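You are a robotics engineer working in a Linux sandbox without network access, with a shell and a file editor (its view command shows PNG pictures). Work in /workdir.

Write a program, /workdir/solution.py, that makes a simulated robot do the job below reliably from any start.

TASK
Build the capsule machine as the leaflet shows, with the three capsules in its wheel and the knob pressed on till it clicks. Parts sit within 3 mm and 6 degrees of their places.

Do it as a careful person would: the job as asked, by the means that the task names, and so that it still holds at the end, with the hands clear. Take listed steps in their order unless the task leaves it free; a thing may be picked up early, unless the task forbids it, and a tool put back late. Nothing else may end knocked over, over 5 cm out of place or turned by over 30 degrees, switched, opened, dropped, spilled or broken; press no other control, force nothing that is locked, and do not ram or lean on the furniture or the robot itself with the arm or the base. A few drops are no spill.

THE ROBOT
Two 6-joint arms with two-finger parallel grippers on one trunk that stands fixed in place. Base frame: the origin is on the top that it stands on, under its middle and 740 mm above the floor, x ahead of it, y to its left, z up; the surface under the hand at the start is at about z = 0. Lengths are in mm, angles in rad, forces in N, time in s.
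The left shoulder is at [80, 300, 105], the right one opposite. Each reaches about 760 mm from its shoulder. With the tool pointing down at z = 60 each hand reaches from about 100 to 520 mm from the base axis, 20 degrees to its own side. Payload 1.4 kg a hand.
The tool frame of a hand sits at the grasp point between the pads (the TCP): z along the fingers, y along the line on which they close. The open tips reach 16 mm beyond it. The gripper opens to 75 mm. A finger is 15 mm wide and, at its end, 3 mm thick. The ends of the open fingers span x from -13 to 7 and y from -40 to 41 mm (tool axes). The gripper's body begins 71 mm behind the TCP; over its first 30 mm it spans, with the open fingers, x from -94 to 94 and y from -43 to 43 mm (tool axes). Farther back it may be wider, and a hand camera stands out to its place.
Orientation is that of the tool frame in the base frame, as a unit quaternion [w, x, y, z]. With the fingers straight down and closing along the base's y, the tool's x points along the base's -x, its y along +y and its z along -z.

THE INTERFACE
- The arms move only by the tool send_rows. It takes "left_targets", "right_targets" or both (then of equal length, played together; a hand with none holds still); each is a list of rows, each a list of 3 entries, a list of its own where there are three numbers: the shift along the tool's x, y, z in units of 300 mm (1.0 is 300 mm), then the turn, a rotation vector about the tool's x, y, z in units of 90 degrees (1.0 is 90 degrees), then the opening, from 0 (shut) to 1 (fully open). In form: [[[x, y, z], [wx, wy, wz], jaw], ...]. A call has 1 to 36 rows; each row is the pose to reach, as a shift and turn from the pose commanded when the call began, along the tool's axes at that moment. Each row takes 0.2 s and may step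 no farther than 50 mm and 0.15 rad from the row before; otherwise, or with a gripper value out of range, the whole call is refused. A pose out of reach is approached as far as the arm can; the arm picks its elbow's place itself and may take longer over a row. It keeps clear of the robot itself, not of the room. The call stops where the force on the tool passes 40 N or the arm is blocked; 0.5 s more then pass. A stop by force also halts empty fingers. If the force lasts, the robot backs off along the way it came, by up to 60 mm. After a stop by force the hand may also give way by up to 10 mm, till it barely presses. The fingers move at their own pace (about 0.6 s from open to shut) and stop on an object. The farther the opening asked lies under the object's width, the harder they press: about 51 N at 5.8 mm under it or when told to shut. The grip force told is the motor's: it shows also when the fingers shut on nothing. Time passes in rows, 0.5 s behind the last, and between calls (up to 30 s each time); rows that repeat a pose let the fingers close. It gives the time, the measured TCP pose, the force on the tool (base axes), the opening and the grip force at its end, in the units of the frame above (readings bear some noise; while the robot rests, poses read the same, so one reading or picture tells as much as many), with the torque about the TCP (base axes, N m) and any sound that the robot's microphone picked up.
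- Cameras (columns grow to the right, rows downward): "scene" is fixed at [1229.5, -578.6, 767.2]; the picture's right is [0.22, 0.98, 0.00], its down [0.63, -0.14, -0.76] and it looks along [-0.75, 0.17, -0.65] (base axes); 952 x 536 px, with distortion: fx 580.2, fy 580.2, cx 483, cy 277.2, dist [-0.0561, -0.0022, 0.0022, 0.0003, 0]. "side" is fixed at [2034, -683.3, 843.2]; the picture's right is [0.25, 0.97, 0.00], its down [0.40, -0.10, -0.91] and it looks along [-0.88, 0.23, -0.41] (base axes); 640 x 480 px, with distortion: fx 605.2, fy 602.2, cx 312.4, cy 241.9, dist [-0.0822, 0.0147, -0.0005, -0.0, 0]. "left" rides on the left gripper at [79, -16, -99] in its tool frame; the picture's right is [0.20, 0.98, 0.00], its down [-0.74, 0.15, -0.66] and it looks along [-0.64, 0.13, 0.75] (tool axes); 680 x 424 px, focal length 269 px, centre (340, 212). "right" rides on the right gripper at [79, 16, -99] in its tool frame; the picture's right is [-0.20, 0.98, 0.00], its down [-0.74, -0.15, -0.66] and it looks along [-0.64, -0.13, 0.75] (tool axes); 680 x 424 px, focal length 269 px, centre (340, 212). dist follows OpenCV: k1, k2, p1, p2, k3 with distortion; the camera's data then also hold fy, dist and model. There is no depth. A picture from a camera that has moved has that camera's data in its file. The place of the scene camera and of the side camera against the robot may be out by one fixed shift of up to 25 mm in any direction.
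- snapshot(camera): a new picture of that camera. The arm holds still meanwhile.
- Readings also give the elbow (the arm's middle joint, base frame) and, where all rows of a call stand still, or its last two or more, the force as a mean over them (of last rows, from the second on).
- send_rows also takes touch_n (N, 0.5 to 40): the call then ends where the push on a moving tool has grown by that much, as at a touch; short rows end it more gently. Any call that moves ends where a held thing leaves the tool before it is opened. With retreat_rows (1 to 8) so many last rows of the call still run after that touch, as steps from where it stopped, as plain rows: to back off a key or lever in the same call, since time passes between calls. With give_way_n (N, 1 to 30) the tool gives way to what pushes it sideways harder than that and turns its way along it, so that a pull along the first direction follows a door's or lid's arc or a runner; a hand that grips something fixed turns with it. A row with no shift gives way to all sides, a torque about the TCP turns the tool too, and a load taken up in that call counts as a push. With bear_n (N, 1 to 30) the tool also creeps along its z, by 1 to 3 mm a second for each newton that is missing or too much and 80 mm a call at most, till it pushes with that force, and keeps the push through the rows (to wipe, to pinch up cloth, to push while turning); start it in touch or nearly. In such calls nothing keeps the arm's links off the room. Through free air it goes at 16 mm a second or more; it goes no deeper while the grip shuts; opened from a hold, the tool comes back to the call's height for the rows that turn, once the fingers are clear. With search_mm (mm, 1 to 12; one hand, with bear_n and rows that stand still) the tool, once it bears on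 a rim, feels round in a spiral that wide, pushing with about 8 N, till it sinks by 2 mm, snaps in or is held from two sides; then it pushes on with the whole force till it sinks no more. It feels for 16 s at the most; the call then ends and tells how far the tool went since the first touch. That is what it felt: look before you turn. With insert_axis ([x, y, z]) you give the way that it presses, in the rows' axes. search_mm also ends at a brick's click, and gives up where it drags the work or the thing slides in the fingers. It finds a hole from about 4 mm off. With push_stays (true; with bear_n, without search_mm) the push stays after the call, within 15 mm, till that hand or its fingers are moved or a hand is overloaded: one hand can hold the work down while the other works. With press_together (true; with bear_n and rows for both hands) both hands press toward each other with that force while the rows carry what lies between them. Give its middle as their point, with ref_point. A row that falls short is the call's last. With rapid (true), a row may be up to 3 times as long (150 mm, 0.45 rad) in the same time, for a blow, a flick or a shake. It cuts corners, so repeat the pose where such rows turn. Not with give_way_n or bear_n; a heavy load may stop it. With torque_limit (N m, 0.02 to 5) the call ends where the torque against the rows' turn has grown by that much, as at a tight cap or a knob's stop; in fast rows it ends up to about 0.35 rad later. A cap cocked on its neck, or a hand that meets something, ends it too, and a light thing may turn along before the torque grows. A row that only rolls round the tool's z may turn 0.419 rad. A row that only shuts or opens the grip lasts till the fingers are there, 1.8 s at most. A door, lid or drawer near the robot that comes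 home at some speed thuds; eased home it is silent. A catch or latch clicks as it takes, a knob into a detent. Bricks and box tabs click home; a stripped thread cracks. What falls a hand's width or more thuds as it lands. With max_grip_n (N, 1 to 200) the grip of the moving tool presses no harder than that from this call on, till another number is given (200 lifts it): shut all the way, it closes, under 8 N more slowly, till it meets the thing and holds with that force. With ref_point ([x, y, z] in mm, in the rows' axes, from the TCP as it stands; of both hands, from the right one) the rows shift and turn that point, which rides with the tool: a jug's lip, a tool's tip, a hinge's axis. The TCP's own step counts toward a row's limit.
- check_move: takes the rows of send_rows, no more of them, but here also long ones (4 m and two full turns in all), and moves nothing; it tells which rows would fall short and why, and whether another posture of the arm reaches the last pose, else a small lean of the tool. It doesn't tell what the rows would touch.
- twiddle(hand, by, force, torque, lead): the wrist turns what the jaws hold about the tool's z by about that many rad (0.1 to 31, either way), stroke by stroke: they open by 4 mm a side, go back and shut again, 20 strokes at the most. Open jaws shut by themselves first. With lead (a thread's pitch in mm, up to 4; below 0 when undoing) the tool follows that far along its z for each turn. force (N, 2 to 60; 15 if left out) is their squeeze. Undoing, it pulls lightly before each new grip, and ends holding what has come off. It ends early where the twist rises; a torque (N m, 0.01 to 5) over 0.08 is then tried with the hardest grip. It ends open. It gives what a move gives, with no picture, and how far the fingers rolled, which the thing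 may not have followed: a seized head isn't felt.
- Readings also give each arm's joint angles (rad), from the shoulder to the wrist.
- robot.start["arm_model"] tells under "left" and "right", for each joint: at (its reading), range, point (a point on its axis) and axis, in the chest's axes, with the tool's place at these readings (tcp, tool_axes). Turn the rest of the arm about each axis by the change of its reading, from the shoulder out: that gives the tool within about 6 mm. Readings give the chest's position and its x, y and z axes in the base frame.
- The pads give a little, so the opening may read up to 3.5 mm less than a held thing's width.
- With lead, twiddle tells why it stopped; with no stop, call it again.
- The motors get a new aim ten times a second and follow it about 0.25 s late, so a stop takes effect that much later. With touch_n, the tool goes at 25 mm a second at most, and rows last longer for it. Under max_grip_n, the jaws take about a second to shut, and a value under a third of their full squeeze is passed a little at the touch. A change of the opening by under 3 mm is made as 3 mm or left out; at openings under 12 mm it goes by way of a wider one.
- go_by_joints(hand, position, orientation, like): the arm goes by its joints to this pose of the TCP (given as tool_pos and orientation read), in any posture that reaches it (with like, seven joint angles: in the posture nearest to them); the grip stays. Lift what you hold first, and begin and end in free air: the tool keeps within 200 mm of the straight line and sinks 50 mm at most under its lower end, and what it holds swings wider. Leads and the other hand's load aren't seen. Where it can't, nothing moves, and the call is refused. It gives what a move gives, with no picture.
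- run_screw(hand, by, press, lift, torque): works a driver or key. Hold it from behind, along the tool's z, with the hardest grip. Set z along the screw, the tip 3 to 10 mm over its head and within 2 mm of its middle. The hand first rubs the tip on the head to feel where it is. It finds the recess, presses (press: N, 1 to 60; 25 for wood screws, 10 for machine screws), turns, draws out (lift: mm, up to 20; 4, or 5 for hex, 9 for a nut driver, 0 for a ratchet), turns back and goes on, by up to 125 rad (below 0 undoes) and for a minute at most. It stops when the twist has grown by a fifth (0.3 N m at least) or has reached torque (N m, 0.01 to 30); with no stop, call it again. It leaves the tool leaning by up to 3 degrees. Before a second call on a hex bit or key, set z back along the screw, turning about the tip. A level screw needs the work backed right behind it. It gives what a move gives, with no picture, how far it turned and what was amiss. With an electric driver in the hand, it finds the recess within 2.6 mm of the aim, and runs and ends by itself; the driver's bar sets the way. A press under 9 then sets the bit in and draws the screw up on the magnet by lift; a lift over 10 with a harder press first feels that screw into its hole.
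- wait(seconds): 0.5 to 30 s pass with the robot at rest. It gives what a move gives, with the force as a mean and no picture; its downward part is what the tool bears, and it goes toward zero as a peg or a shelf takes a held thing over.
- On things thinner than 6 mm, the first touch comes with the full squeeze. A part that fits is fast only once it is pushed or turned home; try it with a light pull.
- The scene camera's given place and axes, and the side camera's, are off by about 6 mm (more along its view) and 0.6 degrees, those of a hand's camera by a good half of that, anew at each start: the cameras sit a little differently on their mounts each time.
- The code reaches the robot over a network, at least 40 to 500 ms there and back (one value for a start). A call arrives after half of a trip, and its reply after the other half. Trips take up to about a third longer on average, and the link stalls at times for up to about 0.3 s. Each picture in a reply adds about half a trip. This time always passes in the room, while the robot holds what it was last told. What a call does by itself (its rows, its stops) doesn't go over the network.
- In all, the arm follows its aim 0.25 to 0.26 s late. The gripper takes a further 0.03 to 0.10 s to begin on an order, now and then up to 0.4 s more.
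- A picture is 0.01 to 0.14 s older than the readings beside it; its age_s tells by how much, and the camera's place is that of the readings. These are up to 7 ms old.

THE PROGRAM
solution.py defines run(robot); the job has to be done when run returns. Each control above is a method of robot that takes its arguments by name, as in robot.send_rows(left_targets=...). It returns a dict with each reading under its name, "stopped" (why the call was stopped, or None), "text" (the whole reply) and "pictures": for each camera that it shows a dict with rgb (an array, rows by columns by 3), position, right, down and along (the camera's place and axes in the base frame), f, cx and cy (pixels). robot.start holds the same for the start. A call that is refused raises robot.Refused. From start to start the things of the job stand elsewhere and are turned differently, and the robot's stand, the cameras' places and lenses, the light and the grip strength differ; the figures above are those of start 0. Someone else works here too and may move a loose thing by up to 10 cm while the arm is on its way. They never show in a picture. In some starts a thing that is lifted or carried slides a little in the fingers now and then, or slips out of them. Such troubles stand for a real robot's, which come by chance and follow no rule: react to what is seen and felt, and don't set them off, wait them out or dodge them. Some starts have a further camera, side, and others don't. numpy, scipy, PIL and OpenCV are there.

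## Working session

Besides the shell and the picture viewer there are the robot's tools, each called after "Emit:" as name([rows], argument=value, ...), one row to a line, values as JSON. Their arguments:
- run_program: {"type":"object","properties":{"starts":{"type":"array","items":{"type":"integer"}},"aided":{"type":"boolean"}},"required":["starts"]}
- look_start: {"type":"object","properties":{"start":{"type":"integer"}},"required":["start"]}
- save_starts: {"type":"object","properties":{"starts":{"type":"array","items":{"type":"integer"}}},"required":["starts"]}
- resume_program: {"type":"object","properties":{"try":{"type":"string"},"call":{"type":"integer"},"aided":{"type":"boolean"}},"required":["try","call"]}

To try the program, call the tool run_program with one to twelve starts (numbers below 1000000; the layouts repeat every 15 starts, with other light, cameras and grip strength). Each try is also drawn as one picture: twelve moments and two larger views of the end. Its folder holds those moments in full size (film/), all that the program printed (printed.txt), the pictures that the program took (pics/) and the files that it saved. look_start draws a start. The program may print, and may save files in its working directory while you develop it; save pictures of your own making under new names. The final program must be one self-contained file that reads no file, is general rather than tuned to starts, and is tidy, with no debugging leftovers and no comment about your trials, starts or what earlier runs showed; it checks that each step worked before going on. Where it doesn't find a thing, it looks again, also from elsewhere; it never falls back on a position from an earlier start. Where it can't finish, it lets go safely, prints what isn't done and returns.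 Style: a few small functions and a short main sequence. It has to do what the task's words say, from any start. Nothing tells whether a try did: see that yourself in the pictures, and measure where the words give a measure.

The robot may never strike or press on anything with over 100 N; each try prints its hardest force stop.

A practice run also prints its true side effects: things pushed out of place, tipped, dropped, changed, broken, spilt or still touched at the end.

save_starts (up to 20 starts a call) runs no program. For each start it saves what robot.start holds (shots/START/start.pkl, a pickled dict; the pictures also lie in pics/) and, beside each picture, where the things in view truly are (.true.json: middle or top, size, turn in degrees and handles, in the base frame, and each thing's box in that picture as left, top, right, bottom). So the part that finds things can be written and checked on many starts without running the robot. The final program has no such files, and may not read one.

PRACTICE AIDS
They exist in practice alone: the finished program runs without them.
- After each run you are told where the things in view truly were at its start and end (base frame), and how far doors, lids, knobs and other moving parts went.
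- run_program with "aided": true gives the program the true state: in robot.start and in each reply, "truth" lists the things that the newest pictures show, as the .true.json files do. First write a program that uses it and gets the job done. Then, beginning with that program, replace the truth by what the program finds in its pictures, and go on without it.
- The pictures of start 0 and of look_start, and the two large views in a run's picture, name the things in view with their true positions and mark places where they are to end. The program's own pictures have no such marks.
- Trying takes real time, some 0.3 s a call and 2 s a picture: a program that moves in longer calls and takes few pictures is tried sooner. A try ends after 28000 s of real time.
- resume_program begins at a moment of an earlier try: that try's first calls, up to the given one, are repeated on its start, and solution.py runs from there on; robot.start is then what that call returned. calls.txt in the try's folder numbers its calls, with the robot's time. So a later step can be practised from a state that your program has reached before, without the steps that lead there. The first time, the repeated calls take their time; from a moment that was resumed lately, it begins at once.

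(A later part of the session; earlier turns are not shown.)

```bash
cd /workdir && diff -r dev/src_040 dev/src; cat dev/harness.py
```

```text
diff -r dev/src_040/f_scene.py dev/src/f_scene.py
11c11
< LYING_POST = about(X, np.pi / 2, 11 * Z) @ up(-42)
---
> LYING = dict(post=about(X, np.pi / 2, 11 * Z) @ up(-42), pane=about(X, np.pi / 2, 24 * Z) @ up(-41.5))
91a92,95
>     def can_wait(self, body):
>         """A fallen pane is left till the others are in, since it may lean on them."""
>         return body.kind == 'pane' and any(pane.found and pane.parent and not pane.seat for pane in self.all('pane'))
> 
112c116,117
<             guided = {self.rack: spread([1, 0, 0], [1, 0, 0]), self.housing: spread([0, 0, 5], 0)}
---
>             lean = 6 if any(pane.fallen for pane in self.all('pane')) else 1
>             guided = {self.rack: spread([1, 0, 0], [lean, 0, 0]), self.housing: spread([0, 0, 5], 0)}
204c209
<         if stance is LYING_POST:
---
>         if stance[2, 2] < 0.5:
258c263
<         stances = [np.eye(4)] + [LYING_POST] * (body.fallen and body.kind == 'post')
---
>         stances = [np.eye(4)] * (body.kind != 'pane') + ([LYING[body.kind]] if body.fallen and body.kind in LYING else [])
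diff -r dev/src_040/g_plan.py dev/src/g_plan.py
137c137
<     pane=Pinch([0, -20, 20, -40, 40], [66, 54, 42, 30], 0, QUARTERS[::2], 3, 22),
---
>     pane=Pinch([0, -20, 20, -40, 40], [66, 54, 42, 30, 77], 0, QUARTERS[::2], 3, 22),
159c159,160
<     tools = about(Z, yaw, np.c_[x, 0 * x, z + raised]) @ about(Y, np.pi - tilt) @ up(-pinch.pad)
---
>     pad = pinch.pad + 14 * (kind == 'pane') * (z > 70)
>     tools = about(Z, yaw, np.c_[x, 0 * x, z + raised]) @ about(Y, np.pi - tilt) @ up(-pad)
190c191,192
<     """The merit of each grip for taking up a thing that lies at T; one that was tried there before counts less."""
---
>     """The merit of each grip for taking up a thing that lies at T. One that was tried there before counts less;
>     a pane is taken by its very edge if another one may have fallen against it."""
191a194,195
>     if body.kind == 'pane':
>         merit = merit - 35 * ((tools[:, 2, 3] > 70) == all(pane.found for pane in scene.all('pane')))
235c239
<     stances = [*about(Z, yaws), *(about(Z, QUARTERS) @ LYING_POST if body.fallen and body.kind == 'post' else [])]
---
>     stances = [*about(Z, yaws), *(about(Z, QUARTERS) @ LYING['post'] if body.fallen and body.kind == 'post' else [])]
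352a357,393
> 
> 
> FLIPS = up(41.5) @ pose(turn=np.pi * np.eye(4)[:, 1:]) @ up(-41.5)
> CORNER_GRIPS = np.array([pose((50, 0, 73)) @ about(Y, np.pi + tilt * DEG) @ about(Z, roll)
>                          for tilt in (0, 20, 40, 55) for roll in QUARTERS[::2]])
> 
> 
> def scoop_poses(level):
>     """The way to a level grip on a flat pane: pitched clear of the table, with one finger under the pane."""
>     pitch = about(X, 28 * DEG * np.sign(level[..., 2, 1]))
>     return np.array([up(3) @ level @ up(-back) @ pitch for back in (40, 20, 0)])
> 
> 
> def plan_scoop(scene, arm, pane):
>     """A grip on a corner of a pane that lies on the rack, and the pose to which the pane must first be slid."""
>     edge = mesh(np.linspace(-57, 57, 5), np.linspace(-74, 74, 7), [24])
>     edge = carry(scene.rack.world, edge[(np.abs(edge[:, :2]) > [56, 73]).any(1)])
>     slides = about(Z, np.radians([0, 25, -25]), edge[:, None]).reshape(-1, 4, 4) @ pose(-carry(pane.world, 41.5 * Z))
>     places = np.concatenate([up([0]), slides]) @ pane.world
>     skins = carry(places, pane.shape.skin)
>     way = norm(skins - skins[0], axis=2).max(1)
>     clear = gaps(skins.reshape(-1, 3), 0, scene.obstacles(pane, scene.rack)).reshape(len(places), -1).min(1) > 5
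>     effort = np.where(way > 0, np.where(clear, 7 + 0.03 * way, np.inf), 0)
>     onward = np.max([puts(scene, arm, pane, slot, CORNER_GRIPS)[0] for slot in free_spots(scene, pane)], 0)
>     tools = FLIPS[:, None] @ CORNER_GRIPS
>     merit = ease(scene, arm, pane, scoop_poses(places[:, None, None] @ tools), 50, 26).min(0)
>     merit += 0.5 * onward - effort[:, None, None]
>     best = np.unravel_index(merit.argmax(), merit.shape)
>     return Plan(merit[best], arm, pane, tools[best[1:]], None, places[best[0]] if best[0] else None)
> 
> 
> def plan_slide(scene, arm, pane, goal):
>     """How the fingertips can stand on the middle of a flat pane to slide it to a goal."""
>     middle = carry(pane.world, 41.5 * Z)[0]
>     tools = inv(pane.world) @ about(Z, ALL_ROUND, middle + 15 * Z) @ about(Y, np.pi)
>     merit = ease(scene, arm, pane, up(14) @ np.array([pane.world, goal])[:, None] @ tools, 20, 26).min(0)
>     return Plan(merit.max(), arm, pane, tools[merit.argmax()], None, goal)
diff -r dev/src_040/j_steps.py dev/src/j_steps.py
27c27
<     """Look for everything that is missing; tell whether all is known."""
---
>     """Look for everything that is missing; tell whether the work can go on."""
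32c32
<                     or kind != 'pane' and scene.find(body, views)
---
>                     or not scene.can_wait(body) and scene.find(body, views)
35c35
<     return all(body.known for body in scene.bodies)
---
>     return all(body.known or scene.can_wait(body) and len(views) > 3 for body in scene.bodies)
115c115
<             (body.parent if body.parent is rig.scene.rack else body).lose()
---
>             (body.parent if body.parent is rig.scene.rack and not body.fallen else body).lose()
314a315,359
> 
> 
> def slide(rig, arm, pane, grip, goal):
>     """Press the fingertips lightly on a flat pane and slide it over the rack."""
>     rig.approach(arm, up(14) @ pane.world @ grip, 10)
>     for height in (12, 6):
>         rig.sees(arm.hand, rig.scene.rack, pane)
>         rig.settle(arm, up(height) @ pane.world @ grip, 1.5)
>     for T in (pane.world, goal):
>         rig.follow(arm, arm.solve(between(arm.tool.world, T @ grip)), 5, free=False, push=3)
>     rig.rise(arm, 40)
> 
> 
> def scoop(rig, arm, pane, grip):
>     """Run a finger under the overhanging corner of a pane, shut the other on it and lift it."""
>     rig.approach(arm, scoop_poses(pane.world @ grip)[0], 20)
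>     for k in (0, 0, 1, 2):
>         if rig.sees(arm.hand, rig.scene.rack, pane) is False and k == 1:
>             raise Trouble('the pane is not where it was')
>         rig.settle(arm, scoop_poses(pane.world @ grip)[k], 1.5)
>     rig.jaws(arm, 0, max_grip_n=PINCHES['pane'].force)
>     rig.rise(arm, 80)
>     upright = max(FLIPS @ grip, key=lambda T: T[2, 3])
>     pane.put(arm.tool, inv(upright), spread(5, 6))
>     grasp(rig, arm, pane, upright)
>     pane.found = True
>     rig.rise(arm, 15)
>     rig.sees(arm.hand, pane)
> 
> 
> def rescue(rig, pane):
>     """Make one move toward taking up a pane that has fallen flat on the rack."""
>     scene, arms = rig.scene, rig.scene.arms.values()
>     plan = max((plan_scoop(scene, arm, pane) for arm in arms), key=lambda p: p.merit)
>     if plan.goal is not None:
>         plan = max((plan_slide(scene, arm, pane, plan.goal) for arm in arms), key=lambda p: p.merit)
>     pane.lose()
>     if not np.isfinite(plan.merit):
>         raise Trouble('the fallen pane cannot be taken up')
>     rig.park(scene.other(plan.arm))
>     rig.jaws(plan.arm, 26)
>     if plan.goal is None:
>         scoop(rig, plan.arm, pane, plan.grip)
>     else:
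>         slide(rig, plan.arm, pane, plan.grip, plan.goal)
diff -r dev/src_040/k_run.py dev/src/k_run.py
52c52,55
<     if kind in ('capsule', 'lid') and idle and wheel.fetches < 2 and out_of_reach(scene, 10 if len(seats) == 3 else -10):
---
>     loose = [body for body in scene.all(kind) if body.known and not body.seat]
>     if kind == 'pane' and not any(pane.parent for pane in loose):
>         rescue(rig, loose[0])
>     elif kind in ('capsule', 'lid') and idle and wheel.fetches < 2 and out_of_reach(scene, 10 if len(seats) == 3 else -10):
56c59
<         move(rig, plan_next(scene, [b for b in scene.all(kind) if not b.seat], seats))
---
>         move(rig, plan_next(scene, loose, seats))


# ======== dev harness
import pickle,time,os,sys,io,traceback,resource
np.set_printoptions(precision=2,suppress=True,linewidth=200)
_IDS={id(s):k for k,s in list(SHAPES.items())+list(enumerate(FINGERS))}
class _P(pickle.Pickler):
    def persistent_id(self,o):
        if isinstance(o,Shape): return ('shape',_IDS[id(o)])
        if isinstance(o,View): return ('view',0)
        if isinstance(o,type) and o.__name__ in ('Scene','Belief','Frame','Body','Arm','Seat','Plan','Pinch'): return ('cls',o.__name__)
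class _U(pickle.Unpickler):
    def persistent_load(self,p):
        return (SHAPES[p[1]] if isinstance(p[1],str) else FINGERS[p[1]]) if p[0]=='shape' else globals()[p[1]] if p[0]=='cls' else None
def _dump(name,sc,**k):
    with open(name,'wb') as f: _P(f).dump(dict(scene=sc,frames=[v.frame for v in sc.views],rng=RANDOM.bit_generator.state,**k))
def _load(name):
    d=_U(open(name,'rb')).load();sc=d['scene'];sc.spare+=d['frames'];sc.views=[];[b.__dict__.setdefault('free',np.array([1]*3+[b.kind!='capsule']*2+[b.kind not in('capsule','knob')])) for b in sc.bodies];sc.foreseen=[];[(b.__dict__.setdefault('fetches',0),b.__dict__.setdefault('fallen',False),b.__dict__.setdefault('tried',[]),b.__dict__.setdefault('lost_at',None)) for b in sc.bodies];sc.__dict__.setdefault('levels',{c:[] for c in sc.cameras});RANDOM.bit_generator.state=d['rng'];return d
_S=dict(n=0,clock=0,calls=0,t0=time.process_time())
def log(*a): print('[%3d c%3d t%4.0f cpu%3.0f]'%(_S['n'],_S['calls'],_S['clock'],time.process_time()-_S['t0']),*a,file=open('log.txt','a'))
def _name(sc,b): return b.kind+(str(sc.all(b.kind).index(b)) if COUNTS.get(b.kind,1)>1 else '')
def _v(t): return ' '.join('%.1f'%x for x in np.r_[t[:3],t[3:]/DEG])
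def _wrap(owner,name):
    def deco(f):
        old=owner[name] if isinstance(owner,dict) else getattr(owner,name)
        def new(*a,**k): return f(old,*a,**k)
        if isinstance(owner,dict): owner[name]=new
        else: setattr(owner,name,new)
    return deco
_NAME={'machine housing':'housing','capsule ramp':'ramp','catch cup':'cup','deck plate':'deck','dosing wheel':'wheel','prize capsule':'capsule','grooved post':'post','window pane':'pane'}
def _true(p):
    tr=_S.pop('truth',None)
    if not tr or p.seat.frame is not p.rig.scene.housing: return ''
    P=[(_NAME.get(t['name'],t['name']),about(Z,t.get('yaw',0)*DEG,[*t['centre'][:2],t['foot_top_z'][0]])) for t in (tr['things'] if isinstance(tr,dict) else tr) if 'centre' in t]
    for n,T in P:
        if n=='housing': _S['H']=T@pose((0,30,0))
    c=[twist(inv(p.goal)@inv(_S['H'])@T) for n,T in P if n==p.body.kind and 'H' in _S]
    if not c: return ''
    e=min(c,key=lambda e:norm(e[:3]));per=PERIOD.get(p.body.kind,360) or 360
    return 'TRUE %.1f %.1f %.1f yaw %.1f'%(*e[:3],(e[5]/DEG+per/2)%per-per/2)
def _install():
    @_wrap(Rig,'call')
    def _(old,rig,tool,**k):
        r=old(rig,tool,**k);_S['clock']=r['clock'];_S['calls']+=1;_S['reply']=r
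        extra=[l for l in r['text'].split('\n') if not l.startswith(('left_','right_','chest ','clock','right joints allow','left joints allow','stops so far'))]
        if extra: log('   said',extra)
        if r.get('truth'): _S['truth']=r['truth']
        return r
    @_wrap(Scene,'new_view')
    def _(old,sc,cam,pic):
        _S['n']+=1;_S['calls']+=_S['n']>1
        ok,png=cv2.imencode('.png',pic['rgb'])
        _dump('v%03d.pkl'%_S['n'],sc,camera=cam,picture={**pic,'rgb':png})
        log('view',cam);v=old(sc,cam,pic);v.n=_S['n'];return v
    @_wrap(Scene,'fit')
    def _(old,sc,view,body,*a,**k):
        before=body.seen_from(view.frame);r=old(sc,view,body,*a,**k);m=_S['m']
        log('   fit v%d'%view.n,_name(sc,body),r,'q%.2f n%d s%.1f |'%(m.quality,m.count,getattr(m,'surprise',0)),_v(twist(inv(before)@body.seen_from(view.frame))));return r
    @_wrap(Match,'__init__')
    def _(old,m,*a,**k): old(m,*a,**k);_S['m']=m
    @_wrap(Scene,'fit_fingers')
    def _(old,sc,view,arm):
        b=arm.fingers[0].seen_from(arm.eye);old(sc,view,arm);m=_S['m'];log('   fingers q%.2f n%d |'%(m.quality,m.count),_v(twist(inv(b)@arm.fingers[0].seen_from(arm.eye))))
    @_wrap(Scene,'find')
    def _(old,sc,body,views):
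        r=old(sc,body,views);log('find',_name(sc,body),r,_v(twist(body.world)) if r else '');return r
    @_wrap(Rig,'follow')
    def _(old,rig,arm,path,*a,**k):
        t=old(rig,arm,path,*a,**k);A,B=arm.links(path[-1])[6],arm.tool.world
        log('   move',arm.hand[0],'%.0f'%norm(arm.links(path[0])[6][:3,3]-A[:3,3]),'to',A[:3,3].round(),'miss',(B-A)[:3,3].round(1),((arm.q-path[-1])/DEG).round(1),'F',np.round(_S['reply'][arm.hand+'_ft_force']),'open',arm.opening);return t
    @_wrap(Rig,'play')
    def _(old,rig,arm,commands,*a,**k):
        q0,c0=arm.q,arm.command
        try: return old(rig,arm,commands,*a,**k)
        finally: _S['last']='F%s dq%s'%(arm.force.round(),((arm.q-np.atleast_2d(commands)[-1])/DEG).round(1));open('plays.txt','a').write(' '.join('%.3f'%x for x in np.r_[_S['calls'],arm.side,bool(arm.held),np.r_[q0,c0,arm.q,arm.command]/DEG])+'\n')
    @_wrap(Trouble,'__init__')
    def _(old,t,*a): old(t,*a);log('TROUBLE',*a,*([_S.get('last')] if 'held up' in a[0] else []))
    @_wrap(globals(),'plan_next')
    def _(old,sc,bodies,seats):
        p=old(sc,bodies,seats);log('PLAN',_name(sc,p.body),p.arm.hand,'merit %.0f'%p.merit,'tilt %.0f'%(np.arccos(-p.grip[2,2])/DEG),'grip',p.grip[:3,3].round(),'to',getattr(p.seat.frame,'kind','table'),_v(twist(p.goal)));return p
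    @_wrap(globals(),'advance')
    def _(old,rig):
        _dump('c%03d.pkl'%_S['calls'],rig.scene,S={k:_S[k] for k in('n','calls','clock')});log('ADVANCE',empty_seats(rig.scene)[0].kind);return old(rig)
    @_wrap(globals(),'plan_rake')
    def _(old,sc,arm,w,c):
        p=old(sc,arm,w,c);R=lambda T:norm(T[:2,3]-[60,-300]);log('RAKEPLAN',_name(sc,c),'r %.0f'%R(c.world),p and 'merit %.0f tilt %.0f z %.0f from %s to %s r %.0f'%(p.merit,np.arccos(-p.grip[2,2])/DEG,p.grip[2,3],p.goal[0][:2,3].round(),p.goal[-1][:2,3].round(),R(p.goal[-1]@inv(p.goal[0])@c.world)));return p
    for nm in ('plan_scoop','plan_slide'):
        @_wrap(globals(),nm)
        def _(old,sc,arm,pane,*a,nm=nm):
            p=old(sc,arm,pane,*a);M=lambda T:(inv(sc.rack.world)@T@up(41.5))[:3,3].round();log('PLAN',nm,arm.hand,'merit %.0f'%p.merit,'tilt %.0f'%(np.arccos(abs(p.grip[2,2]))/DEG),'from',M(pane.world),'to',p.goal is not None and M(p.goal));return p
    @_wrap(globals(),'grasp')
    def _(old,rig,arm,body,grip):
        a=twist(inv(grip)@arm.tool.seen_from(body));old(rig,arm,body,grip);log('GRASP off',_v(a),'->',_v(twist(inv(grip)@inv(body.local))),'open',arm.opening,_S['reply'][arm.hand+'_finger_force'])
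    for nm in ('watch','sink','release','press'):
        @_wrap(Placing,nm)
        def _(old,p,*a,nm=nm):
            try: return old(p,*a)
            finally: log(' '+nm.upper(),p.body.kind,_v(p.offset()),'| m%.0f'%p.mouth,_true(p) if nm!='sink' else '')
    @_wrap(Rig,'look')
    def _(old,rig,*a,**k):
        R=rig.robot
        class W:
            def snapshot(s,**kk):
                r=R.snapshot(**kk)
                if r.get('truth'): _S['truth']=r['truth']
                return r
        rig.robot=W()
        try: return old(rig,*a,**k)
        finally: rig.robot=R
    'Fake' in globals() or exec(open('/workdir/dev/hooks.py').read(),globals())
_run=run
def run(robot):
    _install()
    try: globals().get('dev_run',_run)(robot)
    except Exception: log(traceback.format_exc())
    log('END rss',resource.getrusage(resource.RUSAGE_SELF).ru_maxrss//1024)
def _resume(robot,name):
    d=_load('/workdir/runs/%s.pkl'%name);_S.update(d.get('S',{}));rig=Rig.__new__(Rig);rig.robot,rig.scene,rig.clicks=robot,d['scene'],0;_S['reply']=robot.start
    for b in rig.scene.bodies:
        if b.kind in SHAPES: b.shape=SHAPES[b.kind]
    for a in rig.scene.arms.values(): a.__dict__.setdefault('extra',np.zeros(6))
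    steps=rig.scene.steps=leaflet_steps(rig.scene.housing)
    for b in rig.scene.bodies:
        if b.seat: b.seat=min([s for st in steps for s in st if s.kind==b.kind],key=lambda s:norm(s.place[:2,3]-b.seat.place[:2,3]))
    return rig
```

```bash
cd /workdir && cat dev/src/i_motion.py dev/src/k_run.py
```

```text
# ---------------------------------------------------------------- moving and looking

def between(A, B):
    """Poses along the straight line from A to B."""
    step = twist(inv(A) @ B)
    count = 2 + int(norm(step[:3]) / 3 + norm(step[3:]) / 0.03)
    return A @ untwist(np.outer(np.linspace(0, 1, count), step))


def reachable(path, margin):
    """The first stretch of a path, as far as the joints keep within their ranges."""
    return path[np.cumprod(slack(path) > margin) > 0]


def paced(commands, step):
    """Rows along a path of joint angles, at most `step` mm apart and slower at both ends."""
    moves = norm(np.diff(chain(commands)[:, 6, :3, 3], axis=0), axis=1)
    effort = np.r_[0, np.cumsum(np.maximum(moves / step, np.abs(np.diff(commands, axis=0)).sum(1) / 0.13) + 1e-9)]
    count = int(effort[-1]) + 1
    speeds = np.r_[0.5, np.ones(count), 0.6, 0.3, 0.1] if count > 5 else np.ones(count)
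    marks = np.cumsum(speeds) / speeds.sum() * effort[-1]
    return np.stack([np.interp(marks, effort, column) for column in commands.T], 1)


class Rig:
    """Drives the soft arms to where they truly should be, and takes the pictures."""

    def __init__(self, robot):
        self.robot, self.scene, self.clicks = robot, Scene(robot.start), 0
        for arm in self.scene.arms.values():
            self.anchor(arm)

    def call(self, tool, **arguments):
        try:
            reply = getattr(self.robot, tool)(**arguments)
        except self.robot.Refused as refusal:
            raise Trouble(f'{tool} was refused: {refusal}') from refusal
        for arm in self.scene.arms.values():
            arm.read(reply)
        self.clicks += len(re.findall('heard:.*(?:snap|click)', reply['text']))
        return reply

    def anchor(self, arm):
        """Command the pose that the arm is in, so that rows have a known origin."""
        q, s = arm.q + arm.sag, arm.side
        T = arm.home @ chain(q)[6]
        arm.command, arm.way = q, np.zeros(6)
        with contextlib.suppress(Trouble):
            self.call('go_by_joints', hand=arm.hand, position=T[:3, 3].tolist(),
                      orientation=np.roll(Rotation.from_matrix(T[:3, :3]).as_quat(), 1).tolist(),
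                      like=[float(a) for a in (s * q[0], q[1], 0, q[2], q[3], s * q[4] + np.pi / 2, s * q[5])])

    def play(self, arm, commands, step=30, **options):
        """Run through commanded joint angles."""
        commands = paced(np.vstack([arm.command, commands]), step)
        for part in np.array_split(commands, 1 + len(commands) // 25):
            moves = twist(inv(chain(arm.command)[6]) @ chain(part)[:, 6]) / np.repeat([300, np.pi / 2], 3)
            rows = [[move[:3].tolist(), move[3:].tolist(), arm.jaw / 75] for move in moves]
            reply = self.call('send_rows', **{arm.hand + '_targets': rows}, **options)
            arm.command = part[-1]
            if arm.held and ('left the tool' in reply['text'] or arm.opening < 0.4 * PINCHES[arm.held.kind].width):
                arm.held.lose()
                arm.held = None
                self.anchor(arm)
                raise Trouble(f'the {arm.hand} hand has lost its load')
            if reply['stopped'] or 'out of reach' in reply['text']:
                self.anchor(arm)
            if reply['stopped']:
                raise Trouble(f'the {arm.hand} arm was stopped: {reply["stopped"]}')

    def follow(self, arm, path, step=30, free=True, push=0):
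        """Bring the joints along a path, through free air or in touch with something."""
        if slack(path).min() < min(slack(arm.q), 0) - 0.02:
            raise Trouble(f'out of reach for the {arm.hand} arm')
        start = arm.q
        self.play(arm, arm.commands(path, push), step)
        short = norm(twist(inv(arm.tool.world) @ arm.links(path[-1])[6]) / spread(22, 7))
        if free and (short > 1 or short > 0.15 and norm(arm.force) > 16):
            self.anchor(arm)
            raise Trouble(f'the {arm.hand} arm is held up')
        if free:
            arm.learn(start, path[-1])

    def lift_clear(self, arm):
        """Bring the hand and its load out from between other things, straight up if the arm can."""
        skip = [self.scene.other(arm)]
        heights = np.arange(0, 140, 5)
        column = reachable(arm.solve(up(heights) @ arm.tool.world), min(0.03, slack(arm.q) - 0.005))
        if len(column):
            gap = clearance(self.scene, arm, column, skip=skip, load=arm.held)
            if gap[0] < (12 if arm.held else 4) and gap.max() > gap[0] + 2:
                self.rise(arm, heights[(gap > min(13, gap.max() - 1)).argmax()] + 5)
        if (0 if arm.held else -15) < clearance(self.scene, arm, arm.q, skip=skip, load=arm.held) < 8:
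            self.follow(arm, way_out(self.scene, arm), 10, free=False)

    def travel(self, arm, q, insist=True):
        """Go to a posture by a clear way; the other arm makes room if it must."""
        arm.claims = []
        if np.abs(q - arm.q).max() > 0.02:
            self.lift_clear(arm)
            try:
                path = route(self.scene, arm, q)
            except Trouble:
                if not insist:
                    raise
                self.park(self.scene.other(arm))
                path = route(self.scene, arm, q)
            self.follow(arm, path, 36)

    def approach(self, arm, T, height):
        """Go to a pose in the clear above T, at least this high if possible, and keep the space down to T free."""
        scene, other = self.scene, self.scene.other(arm)
        column = reachable(arm.solve(up(np.arange(0, height + 80, 4)) @ T), 0.01)
        if len(column) < 2:
            raise Trouble(f'out of reach for the {arm.hand} arm')
        gap = clearance(scene, arm, column, skip=[other], load=arm.held)
        clear = (gap > min(13, gap.max() - 2)) & (np.arange(len(column)) >= min(height / 4, len(column) - 1))
        ends = column[[0, clear.argmax() if clear.any() else -1]]
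        other.claims = []
        if (clearance(scene, arm, ends, load=arm.held) < np.minimum(
                clearance(scene, arm, ends, skip=[other], load=arm.held), 12)).any():
            self.park(other)
        self.travel(arm, ends[1])
        arm.claims = list(ends)

    def glide(self, arm, T, step=12, free=True):
        self.follow(arm, arm.solve(between(arm.tool.world, T)), step, free)

    def settle(self, arm, T, tolerance=0.6):
        for _ in range(5):
            off = twist(inv(arm.tool.world) @ T)
            if norm(off * [1, 1, 1, 50, 50, 50]) < tolerance:
                break
            self.glide(arm, T)

    def rise(self, arm, height):
        """Go straight up, as far as the arm can."""
        path = reachable(arm.solve(between(arm.tool.world, up(height) @ arm.tool.world)), min(0.03, slack(arm.q) - 0.005))
        if len(path) > 1:
            self.follow(arm, path, 10, free=False)

    def jaws(self, arm, opening, **options):
        """Work the fingers while the joints are at ease."""
        if arm.way.any():
            arm.way, arm.extra = np.zeros((2, 6))
            self.play(arm, arm.q + arm.sag)
        arm.jaw = opening
        self.play(arm, arm.command, **options)

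    def look(self, camera, skip=()):
        """A new view, pinned down by the things in it."""
        scene = self.scene
        view = scene.new_view(camera, self.robot.snapshot(camera=camera)['pictures'][camera])
        if camera in scene.arms and not scene.arms[camera].held:
            scene.fit_fingers(view, scene.arms[camera])
        scene.settle_view(view, skip)
        return view

    def sees(self, camera, *bodies):
        """Fit things in a new view; tell whether the last of them shows."""
        view = self.look(camera, bodies)
        return [self.scene.fit(view, body) for body in bodies][-1]

    def aim(self, arm, target, distance, rise, heading=None):
        """Bring an arm's camera to bear on a point; give its name, or the fixed camera's if it cannot be done."""
        self.lift_clear(arm)
        try:
            path = route(self.scene, arm, viewpoint(self.scene, arm, target, distance, rise * DEG, heading))
        except Trouble:
            return 'scene'
        arm.claims = []
        self.follow(arm, path, 36)
        return arm.hand

    def park(self, arm):
        self.travel(arm, PARK[arm.hand], insist=False)


# ---------------------------------------------------------------- the job

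def take_stock(rig):
    """Check in the fixed camera that the loose things are where they were; find what is missing."""
    scene = rig.scene
    view = rig.look('scene')
    for body in scene.known():
        if body.parent is None and body.kind not in ('mast', 'rack', 'post'):
            scene.follow_up(view, body)
    if not all(body.known for body in scene.bodies):
        look_round(rig, 1)


def recover(rig):
    """Lift both hands clear after a mishap."""
    for arm in rig.scene.arms.values():
        rig.rise(arm, 30)
        rig.lift_clear(arm)
    for arm in rig.scene.arms.values():
        if not arm.held:
            with contextlib.suppress(Trouble):
                rig.park(arm)


def out_of_reach(scene, wanted=12):
    """The things that have to be raked nearer, the farthest first, then those that may lie in their way."""
    loose = [b for b in scene.all('capsule') + scene.all('lid') if b.parent is None and b.fetches < 3]
    loose.sort(key=lambda b: -norm(b.seen_from(scene.arms['right'].foot)[:2, 3]))
    far = [b for b in loose if handiness(scene, b) < wanted]
    return far and far + [b for b in loose if b not in far and b.fetches < 1]


def fetch(rig):
    """Make one move toward raking a thing into reach with the wheel; tell whether there was one."""
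    arm, wheel = rig.scene.arms['right'], rig.scene.all('wheel')[0]
    for body in out_of_reach(rig.scene):
        if plan := plan_rake(rig.scene, arm, wheel, body):
            body.fetches += 1 if arm.held else 0.4
            rake(rig, arm, body, plan.goal) if arm.held else pick(rig, arm, wheel, plan.grip)
            return True
    return False


def advance(rig):
    """Make one move toward the finished machine."""
    scene = rig.scene
    take_stock(rig)
    seats, wheel = empty_seats(scene), scene.all('wheel')[0]
    kind, idle = seats[0].kind, not any(arm.held for arm in scene.arms.values())
    loose = [body for body in scene.all(kind) if body.known and not body.seat]
    if kind == 'pane' and not any(pane.parent for pane in loose):
        rescue(rig, loose[0])
    elif kind in ('capsule', 'lid') and idle and wheel.fetches < 2 and out_of_reach(scene, 10 if len(seats) == 3 else -10):
        move(rig, plan_aside(scene, scene.arms['right'], wheel))
        wheel.fetches += 1
    elif not (kind == 'wheel' and fetch(rig)):
        move(rig, plan_next(scene, loose, seats))


def persevere(rig, task, *arguments):
    """Do a task, and begin it again after each mishap."""
    for _ in range(5):
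        try:
            return task(rig, *arguments)
        except Trouble as trouble:
            print('Trying again:', trouble)
        with contextlib.suppress(Trouble):
            recover(rig)
    return task(rig, *arguments)


def build(rig):
    for _ in range(60):
        if empty_seats(rig.scene):
            persevere(rig, advance)


def let_go(rig, arm):
    """Set down whatever a hand still holds, and withdraw it."""
    if arm.held:
        move(rig, plan_aside(rig.scene, arm, arm.held))
    rig.park(arm)


def run(robot):
    rig = Rig(robot)
    try:
        persevere(rig, survey)
        build(rig)
    except Trouble as trouble:
        print('Stopped:', trouble)
    for arm in rig.scene.arms.values():
        try:
            persevere(rig, let_go, arm)
        except Trouble as trouble:
            print(f'The {arm.hand} hand is not clear:', trouble)
    missing = [body.kind for body in rig.scene.bodies if body.kind in PINCHES and not body.seat]
    print('Not in place: ' + ', '.join(missing) if missing else 'The capsule machine is built.')
```

```bash
cd /workdir && cat dev/src/j_steps.py
```

```text
# ---------------------------------------------------------------- finding

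LOOKOUTS = [('right', 330, 130), ('right', 0, 150), ('right', -300, 30), ('left', -300, 200), ('left', -330, 40),
            ('left', -90, 220)]


def find_seated(scene, body, views):
    """Look for a lost thing in the seats into which it may have fallen."""
    def support(seat):
        body.put(seat.frame, seat.place, np.zeros(6))
        body.loosen(scene.play(body) * 0.6)
        matches = [scene.match(view, body) for view in views]
        return sum(match.score - 0.5 for match in matches if match.count >= 20)

    seats = [seat for seat in empty_seats(scene) if seat.kind == body.kind]
    seat = max(seats + (free_spots(scene, body) if body.kind == 'pane' else []), key=support, default=None)
    if seat and support(seat) > 0.25:
        body.found = any([scene.fit(view, body) for view in views])
        if body.found and seat.frame is scene.housing and body.kind != 'knob' and seated(body, seat):
            body.seat = seat
    return body.found


def search(scene, views):
    """Look for everything that is missing; tell whether the work can go on."""
    fixed = [view for view in views if view.camera == 'scene']
    for kind in COUNTS:
        for body in scene.all(kind):
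            if not (body.found or body.fallen and find_seated(scene, body, views)
                    or not scene.can_wait(body) and scene.find(body, views)
                    or kind not in ('post', 'pane') and len(views) > 1 and scene.find(body, fixed)):
                break
    return all(body.known or scene.can_wait(body) and len(views) > 3 for body in scene.bodies)


def blind_spot(views):
    """The place among the parts that the hands' cameras have seen least of."""
    spots = carry(TABLE, mesh(np.arange(-460, 500, 40), np.arange(-140, 320, 40), [60]))
    seen = sum((v.shows(carry(inv(v.frame.world), spots)) for v in views if v.camera != 'scene'), RANDOM.random(len(spots)))
    return spots[((cdist(spots, spots) < 110) @ 0.2 ** seen).argmax()]


def lookouts(scene):
    """Hands and points to look at: where things were lost, the whole table, then what was seen least."""
    def hand(target, turn):
        return 'left' if turn % 2 and norm(target - scene.arms['left'].foot.local[:3, 3]) < 550 else 'right'

    lost = [body.lost_at for body in scene.bodies if not body.found and body.lost_at is not None]
    yield from [(hand(target, k), target) for target in lost for k in range(3)]
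    yield from [(side, carry(TABLE, np.array([x, y, 30]))[0]) for side, x, y in LOOKOUTS]
    for k in range(10):
        target = blind_spot(scene.views)
        yield hand(target, k), target


def look_round(rig, at_least):
    """Look at the table from one place after another till every thing is found."""
    scene, views = rig.scene, []
    for k, (hand, target) in enumerate(lookouts(scene)):
        if k % len(LOOKOUTS) == 0:
            for arm in scene.arms.values() if k else []:
                rig.park(arm)
            views.append(rig.look('scene'))
        if k >= at_least and search(scene, views[-7:]):
            return
        arm, heading = scene.arms[hand], None if k < at_least else RANDOM.uniform(0, 7)
        rig.park(scene.other(arm))
        views.append(rig.look(rig.aim(arm, target, 260 + max(scene.unseen_height(), 120), 70, heading)))
    if not search(scene, views[-7:]):
        raise Trouble('not found: ' + ', '.join(b.kind for b in scene.bodies if not b.found))


def survey(rig):
    scene = rig.scene
    view = scene.new_view('scene', rig.robot.start['pictures']['scene'])
    for body in 3 * [scene.all(kind)[0] for kind in ('housing', 'deck', 'wheel', 'lid', 'leaflet')]:
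        if not body.found:
            scene.find(body, [view])
    for arm in scene.arms.values():
        rig.follow(arm, np.linspace(arm.q, np.r_[arm.q[0], -0.45, 1, 1.3, arm.q[4:]], 30))
    look_round(rig, len(LOOKOUTS))


# ---------------------------------------------------------------- taking and placing

def grasp(rig, arm, body, grip):
    """Shut the fingers on a thing; the pads centre it and square it."""
    pinch, wider = PINCHES[body.kind], bulge(body.kind, grip)
    rig.jaws(arm, 0, max_grip_n=pinch.force)
    if not -5 < arm.opening - pinch.width < 2.5 + wider:
        reading = arm.opening
        rig.jaws(arm, pinch.opening)
        raise Trouble(f'no grip on the {body.kind}: the fingers read {reading:.0f} mm')
    body.attach(arm.tool)
    body.loosen(body.free * spread(1, 1.5))
    arm.held, body.seat, body.tried = body, None, []
    across, pad = grip[:3, 1], carry(grip, pinch.pad * Z)[0]
    rows = np.array([np.r_[across, np.cross(pad, across)] / 0.5, np.r_[0, 0, 0, np.cross(Z, across)] / DEG,
                     np.r_[0, 0, 0, Z] / DEG * (pinch.yaws is not ALL_ROUND and wider < 1)])
    rig.scene.belief.observe(arm.tool, body, inv(grip), rows.T @ rows, np.zeros(6))


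def pick(rig, arm, body, grip):
    """Come down on a thing under the hand's own camera, take it and lift it."""
    planned, height = body.world, stand_off(body.shape, body.world, grip)
    body.tried.append(planned @ grip)
    rig.park(rig.scene.other(arm))
    rig.jaws(arm, PINCHES[body.kind].opening)
    rig.approach(arm, planned @ grip, height)
    for k, level in enumerate((height - 14, min(height / 3, 14), 0)):
        check = rig.scene.fit if k or body.parent else rig.scene.review
        if check(rig.look(arm.hand, [body]), body) is False:
            (body.parent if body.parent is rig.scene.rack and not body.fallen else body).lose()
            raise Trouble(f'the {body.kind} is not where it was')
        turns = symmetries(body.kind)
        body.turn(turns[norm(twist(inv(planned) @ body.world @ turns)[:, 3:], axis=1).argmin()])
        if norm(twist(inv(planned) @ body.world) * body.free / spread(14, 12)) > 1:
            raise Trouble(f'the {body.kind} has moved')
        rig.settle(arm, up(level) @ body.world @ grip, 2 if level else 1.2)
    rig.sees(arm.hand, body)
    rig.settle(arm, body.world @ grip, 1.5)
    grasp(rig, arm, body, grip)
    rig.rise(arm, 45)
    body.jiggle(0.7, 1)
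    rig.sees(arm.hand, body)


class Placing:
    """A held thing on its way down to a seat, watched by two cameras."""

    def __init__(self, rig, arm, seat, goal):
        self.rig, self.arm, self.body, self.seat, self.goal = rig, arm, arm.held, seat, goal
        self.drop, self.grip = goal[2, 3] - seat.place[2, 3], inv(arm.held.local)
        self.mouth, self.aside = max(seat.entry - self.drop, 0), np.zeros(2)
        merits = entries(rig.scene, arm, arm.held, seat, (seat.frame.world @ goal @ self.grip)[None], self.drop)
        self.lean = seat.leans[merits.argmax()] * DEG * seat.place[:3, 0]
        self.cameras, self.watched, self.clicks = [arm.hand], [self.body], rig.clicks
        if seat.frame not in (rig.scene.housing, rig.scene.table):
            self.watched.insert(0, seat.frame)

    def station(self, height):
        """The thing's pose this far above its goal: wide of a wall beside the seat, and leaning till it is inside."""
        above = (height - self.mouth) / 30
        shift = np.r_[self.aside, height] + self.seat.detour * np.clip(above - 0.3, 0, 1) * Y
        return pose(self.goal[:3, 3] + shift, self.lean * np.clip(above + 1, 0, 1)) @ pose(-self.goal[:3, 3]) @ self.goal

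    def tool(self, height):
        return self.seat.frame.world @ self.station(height) @ inv(self.body.local)

    def offset(self):
        """How the thing is shifted and turned from its way down, and its height, in the axes of what it goes on."""
        now = self.body.seen_from(self.seat.frame)
        height = now[2, 3] - self.goal[2, 3]
        due = self.station(height)
        return (twist(inv(due) @ now).reshape(2, 3) @ due[:3, :3].T).ravel() + np.r_[height * Z, 0, 0, 0]

    def height(self):
        return self.offset()[2]

    def miss(self):
        """How far the thing's foot is from lying straight above its goal."""
        return norm(self.offset() * [1, 1, 0, 20, 20, self.body.shape.bounds.half[0] * self.body.free[5]])

    def watch(self):
        self.body.jiggle(0.3, 0.4)
        for camera in self.cameras:
            self.rig.sees(camera, *self.watched)
        if norm(twist(self.grip @ self.body.local)[3:5] * self.body.free[3]) > 14 * DEG:
            raise Trouble(f'the {self.body.kind} has swung in the fingers')

    def check_site(self):
        """Make sure that what the thing is to go on has not been moved meanwhile."""
        site = self.seat.frame
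        if site is not self.rig.scene.table and not (far := self.rig.sees('scene', site)):
            if not (near := self.rig.sees(self.cameras[-1], site)) and False in (far, near):
                raise Trouble(f'the {site.kind} has moved')

    def hover(self):
        rig, scene = self.rig, self.rig.scene
        rig.approach(self.arm, up(-90) @ self.tool(90), self.mouth + 16)
        if self.seat.frame in (scene.housing, scene.rack):
            self.check_site()
            target = carry(self.seat.frame.world @ self.goal, 0.7 * self.mouth * Z)[0]
            steep = self.body.kind in ('ramp', 'capsule')
            self.cameras.append(rig.aim(scene.other(self.arm), target, 210, 50 if steep else 25))
        elif self.body.kind == 'wheel':
            self.cameras.append('scene')
        self.check_site()
        self.body.jiggle(1, 1.5)

    def align(self):
        """Bring the thing just above the mouth of its seat."""
        for _ in range(4):
            self.watch()
            if self.miss() < 1.5 and self.height() < self.mouth + 11:
                break
            if self.height() > self.mouth + 24:
                self.rig.settle(self.arm, self.tool(self.height()), 1.2)
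            self.rig.settle(self.arm, self.tool(self.mouth + 8), 1.2)
        for height in (5, 3, 1.5, 1.5, 1.5):
            if self.height() > self.mouth + 2.5 or self.miss() > 0.8:
                self.rig.glide(self.arm, self.tool(self.mouth + height))

    def lower(self, height, push=0):
        path = self.arm.solve(between(self.arm.tool.world, self.tool(height)))
        self.rig.follow(self.arm, path, 5, False, push)

    def sink(self, gentle):
        """Go down in steps till the thing is home or held up; near the mouth, by more than `gentle` newtons."""
        height, push, force = self.height(), 0, self.arm.force[2]
        while height > (4 if self.drop else 0.3) and push < (3 if height < 2.5 else 9):
            step = 5 if height > self.mouth - 5 else 12
            self.lower(max(height - step, -2), push)
            gain, height = height - self.height(), self.height()
            push = max(push + 2.5 * (gain < 1.5) - 2.5 * (gain > 0.7 * step), 0)
            if height > self.mouth - 15 and self.arm.force[2] - force > gentle:
                break

    def press(self):
        """Push harder and harder, once more after the click; tell whether it came."""
        for push in range(8, 50, 3):
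            clicked = self.rig.clicks > self.clicks
            self.lower(max(self.height() - 1, -3), push)
            if clicked or norm(self.arm.force) > 35:
                break
        return self.rig.clicks > self.clicks

    def insert(self):
        """Lower the thing into its seat; where it is held up, lift it and try a little to the side."""
        home, felt, guided = self.seat.home, 0, False
        for k in range(7):
            if not guided:
                self.align()
            self.sink(6 + 0.5 * k if self.body.kind == 'pane' else 30)
            inside = self.height() < max(home + 1, min(self.mouth / 2, 13))
            felt += inside
            self.watch()
            if self.body.kind == 'knob' and self.seat.frame is self.rig.scene.housing:
                if self.height() < self.mouth - 6 and self.press():
                    return
            elif self.height() < home or felt == 2:
                return
            grooved = self.body.kind == 'pane' and self.height() < self.mouth - 12
            guided = grooved and not guided and abs(self.offset()[3:5]).max() < 4 * DEG
            if grooved:
                self.lower(self.height() + 3)
            elif not inside:
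                self.aside = np.clip(0.3 * self.aside - 0.7 * self.offset()[:2] + RANDOM.normal(0, 0.3 * k, 2), -2.5, 2.5)
            if not guided:
                self.rig.rise(self.arm, self.mouth + 9 - self.height())
        raise Trouble(f'the {self.body.kind} does not go in')

    def release(self):
        rig, arm, body, seat = self.rig, self.arm, self.body, self.seat
        rig.glide(arm, arm.tool.world, free=False)
        rig.jaws(arm, max(arm.opening, PINCHES[body.kind].width) + 11)
        arm.held, body.fallen = None, bool(self.goal[2, 2] < 0.5)
        if seat.frame is rig.scene.table:
            body.rest(body.world, 2, 2)
        else:
            body.put(seat.frame, up(-self.drop) @ self.goal, body.free * spread(0.5, 0.5))
        rig.rise(arm, stand_off(body.shape, body.world, arm.tool.seen_from(body)))

    def confirm(self, body, seat):
        """See that a thing lies where it was put, if need be from new sides."""
        rig, votes, body.seat = self.rig, 0, None
        others = (rig.aim(self.arm, body.world[:3, 3], 150 + body.shape.height, 60, heading) for heading in (0, 2, 4))
        for camera in itertools.chain(self.cameras, others):
            body.loosen(rig.scene.play(body) * (0.3 + self.drop / 40))
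            shows = rig.sees(camera, body)
            votes += bool(shows) - (shows is False and body.kind == 'pane')
            if shows and votes > 0:
                if seat.frame is not rig.scene.housing:
                    return
                if body.kind == 'knob' or seated(body, seat):
                    body.seat = seat
                    return
        if votes <= 0:
            body.lose()
        raise Trouble(f'the {body.kind} does not sit in its place')


def seated(body, seat):
    off = twist(inv(seat.place @ symmetries(body.kind)) @ body.local)
    lateral, vertical = dict(capsule=(19, 7), ramp=(2.6, 2.5)).get(body.kind, (5, 2.5))
    return ((norm(off[:, :2], axis=1) < lateral) & (off[:, 2] < vertical) & (off[:, 2] > -2 * vertical)
            & (norm((off * body.free)[:, 3:], axis=1) < 5 * DEG)).any()


def move(rig, plan):
    """Take a thing to a seat; capsules that the wheel has passed over are checked again."""
    if not plan.arm.held:
        pick(rig, plan.arm, plan.body, plan.grip)
    placing = Placing(rig, plan.arm, plan.seat, plan.goal)
    placing.hover()
    placing.insert()
    placing.release()
    placing.confirm(plan.body, plan.seat)
    for capsule in rig.scene.all('capsule'):
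        if capsule.seat and plan.body.kind == 'wheel':
            placing.confirm(capsule, capsule.seat)


def rake(rig, arm, body, path):
    """Lower a pocket of the held wheel over a thing and draw it along the table."""
    wheel, cover = arm.held, inv(body.world) @ path[0]
    placing = Placing(rig, arm, Seat('wheel', body, cover, body.shape.height - cover[2, 3]), cover)
    placing.hover()
    placing.insert()
    body.rest(path[-1] @ inv(cover), 6, 10)
    rig.follow(arm, arm.solve(path @ inv(wheel.local)), 8, free=False)
    rig.rise(arm, 80)


def slide(rig, arm, pane, grip, goal):
    """Press the fingertips lightly on a flat pane and slide it over the rack."""
    rig.approach(arm, up(14) @ pane.world @ grip, 10)
    for height in (12, 6):
        rig.sees(arm.hand, rig.scene.rack, pane)
        rig.settle(arm, up(height) @ pane.world @ grip, 1.5)
    for T in (pane.world, goal):
        rig.follow(arm, arm.solve(between(arm.tool.world, T @ grip)), 5, free=False, push=3)
    rig.rise(arm, 40)


def scoop(rig, arm, pane, grip):
    """Run a finger under the overhanging corner of a pane, shut the other on it and lift it."""
    rig.approach(arm, scoop_poses(pane.world @ grip)[0], 20)
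    for k in (0, 0, 1, 2):
        if rig.sees(arm.hand, rig.scene.rack, pane) is False and k == 1:
            raise Trouble('the pane is not where it was')
        rig.settle(arm, scoop_poses(pane.world @ grip)[k], 1.5)
    rig.jaws(arm, 0, max_grip_n=PINCHES['pane'].force)
    rig.rise(arm, 80)
    upright = max(FLIPS @ grip, key=lambda T: T[2, 3])
    pane.put(arm.tool, inv(upright), spread(5, 6))
    grasp(rig, arm, pane, upright)
    pane.found = True
    rig.rise(arm, 15)
    rig.sees(arm.hand, pane)


def rescue(rig, pane):
    """Make one move toward taking up a pane that has fallen flat on the rack."""
    scene, arms = rig.scene, rig.scene.arms.values()
    plan = max((plan_scoop(scene, arm, pane) for arm in arms), key=lambda p: p.merit)
    if plan.goal is not None:
        plan = max((plan_slide(scene, arm, pane, plan.goal) for arm in arms), key=lambda p: p.merit)
    pane.lose()
    if not np.isfinite(plan.merit):
        raise Trouble('the fallen pane cannot be taken up')
    rig.park(scene.other(plan.arm))
    rig.jaws(plan.arm, 26)
    if plan.goal is None:
        scoop(rig, plan.arm, pane, plan.grip)
    else:
        slide(rig, plan.arm, pane, plan.grip, plan.goal)
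```

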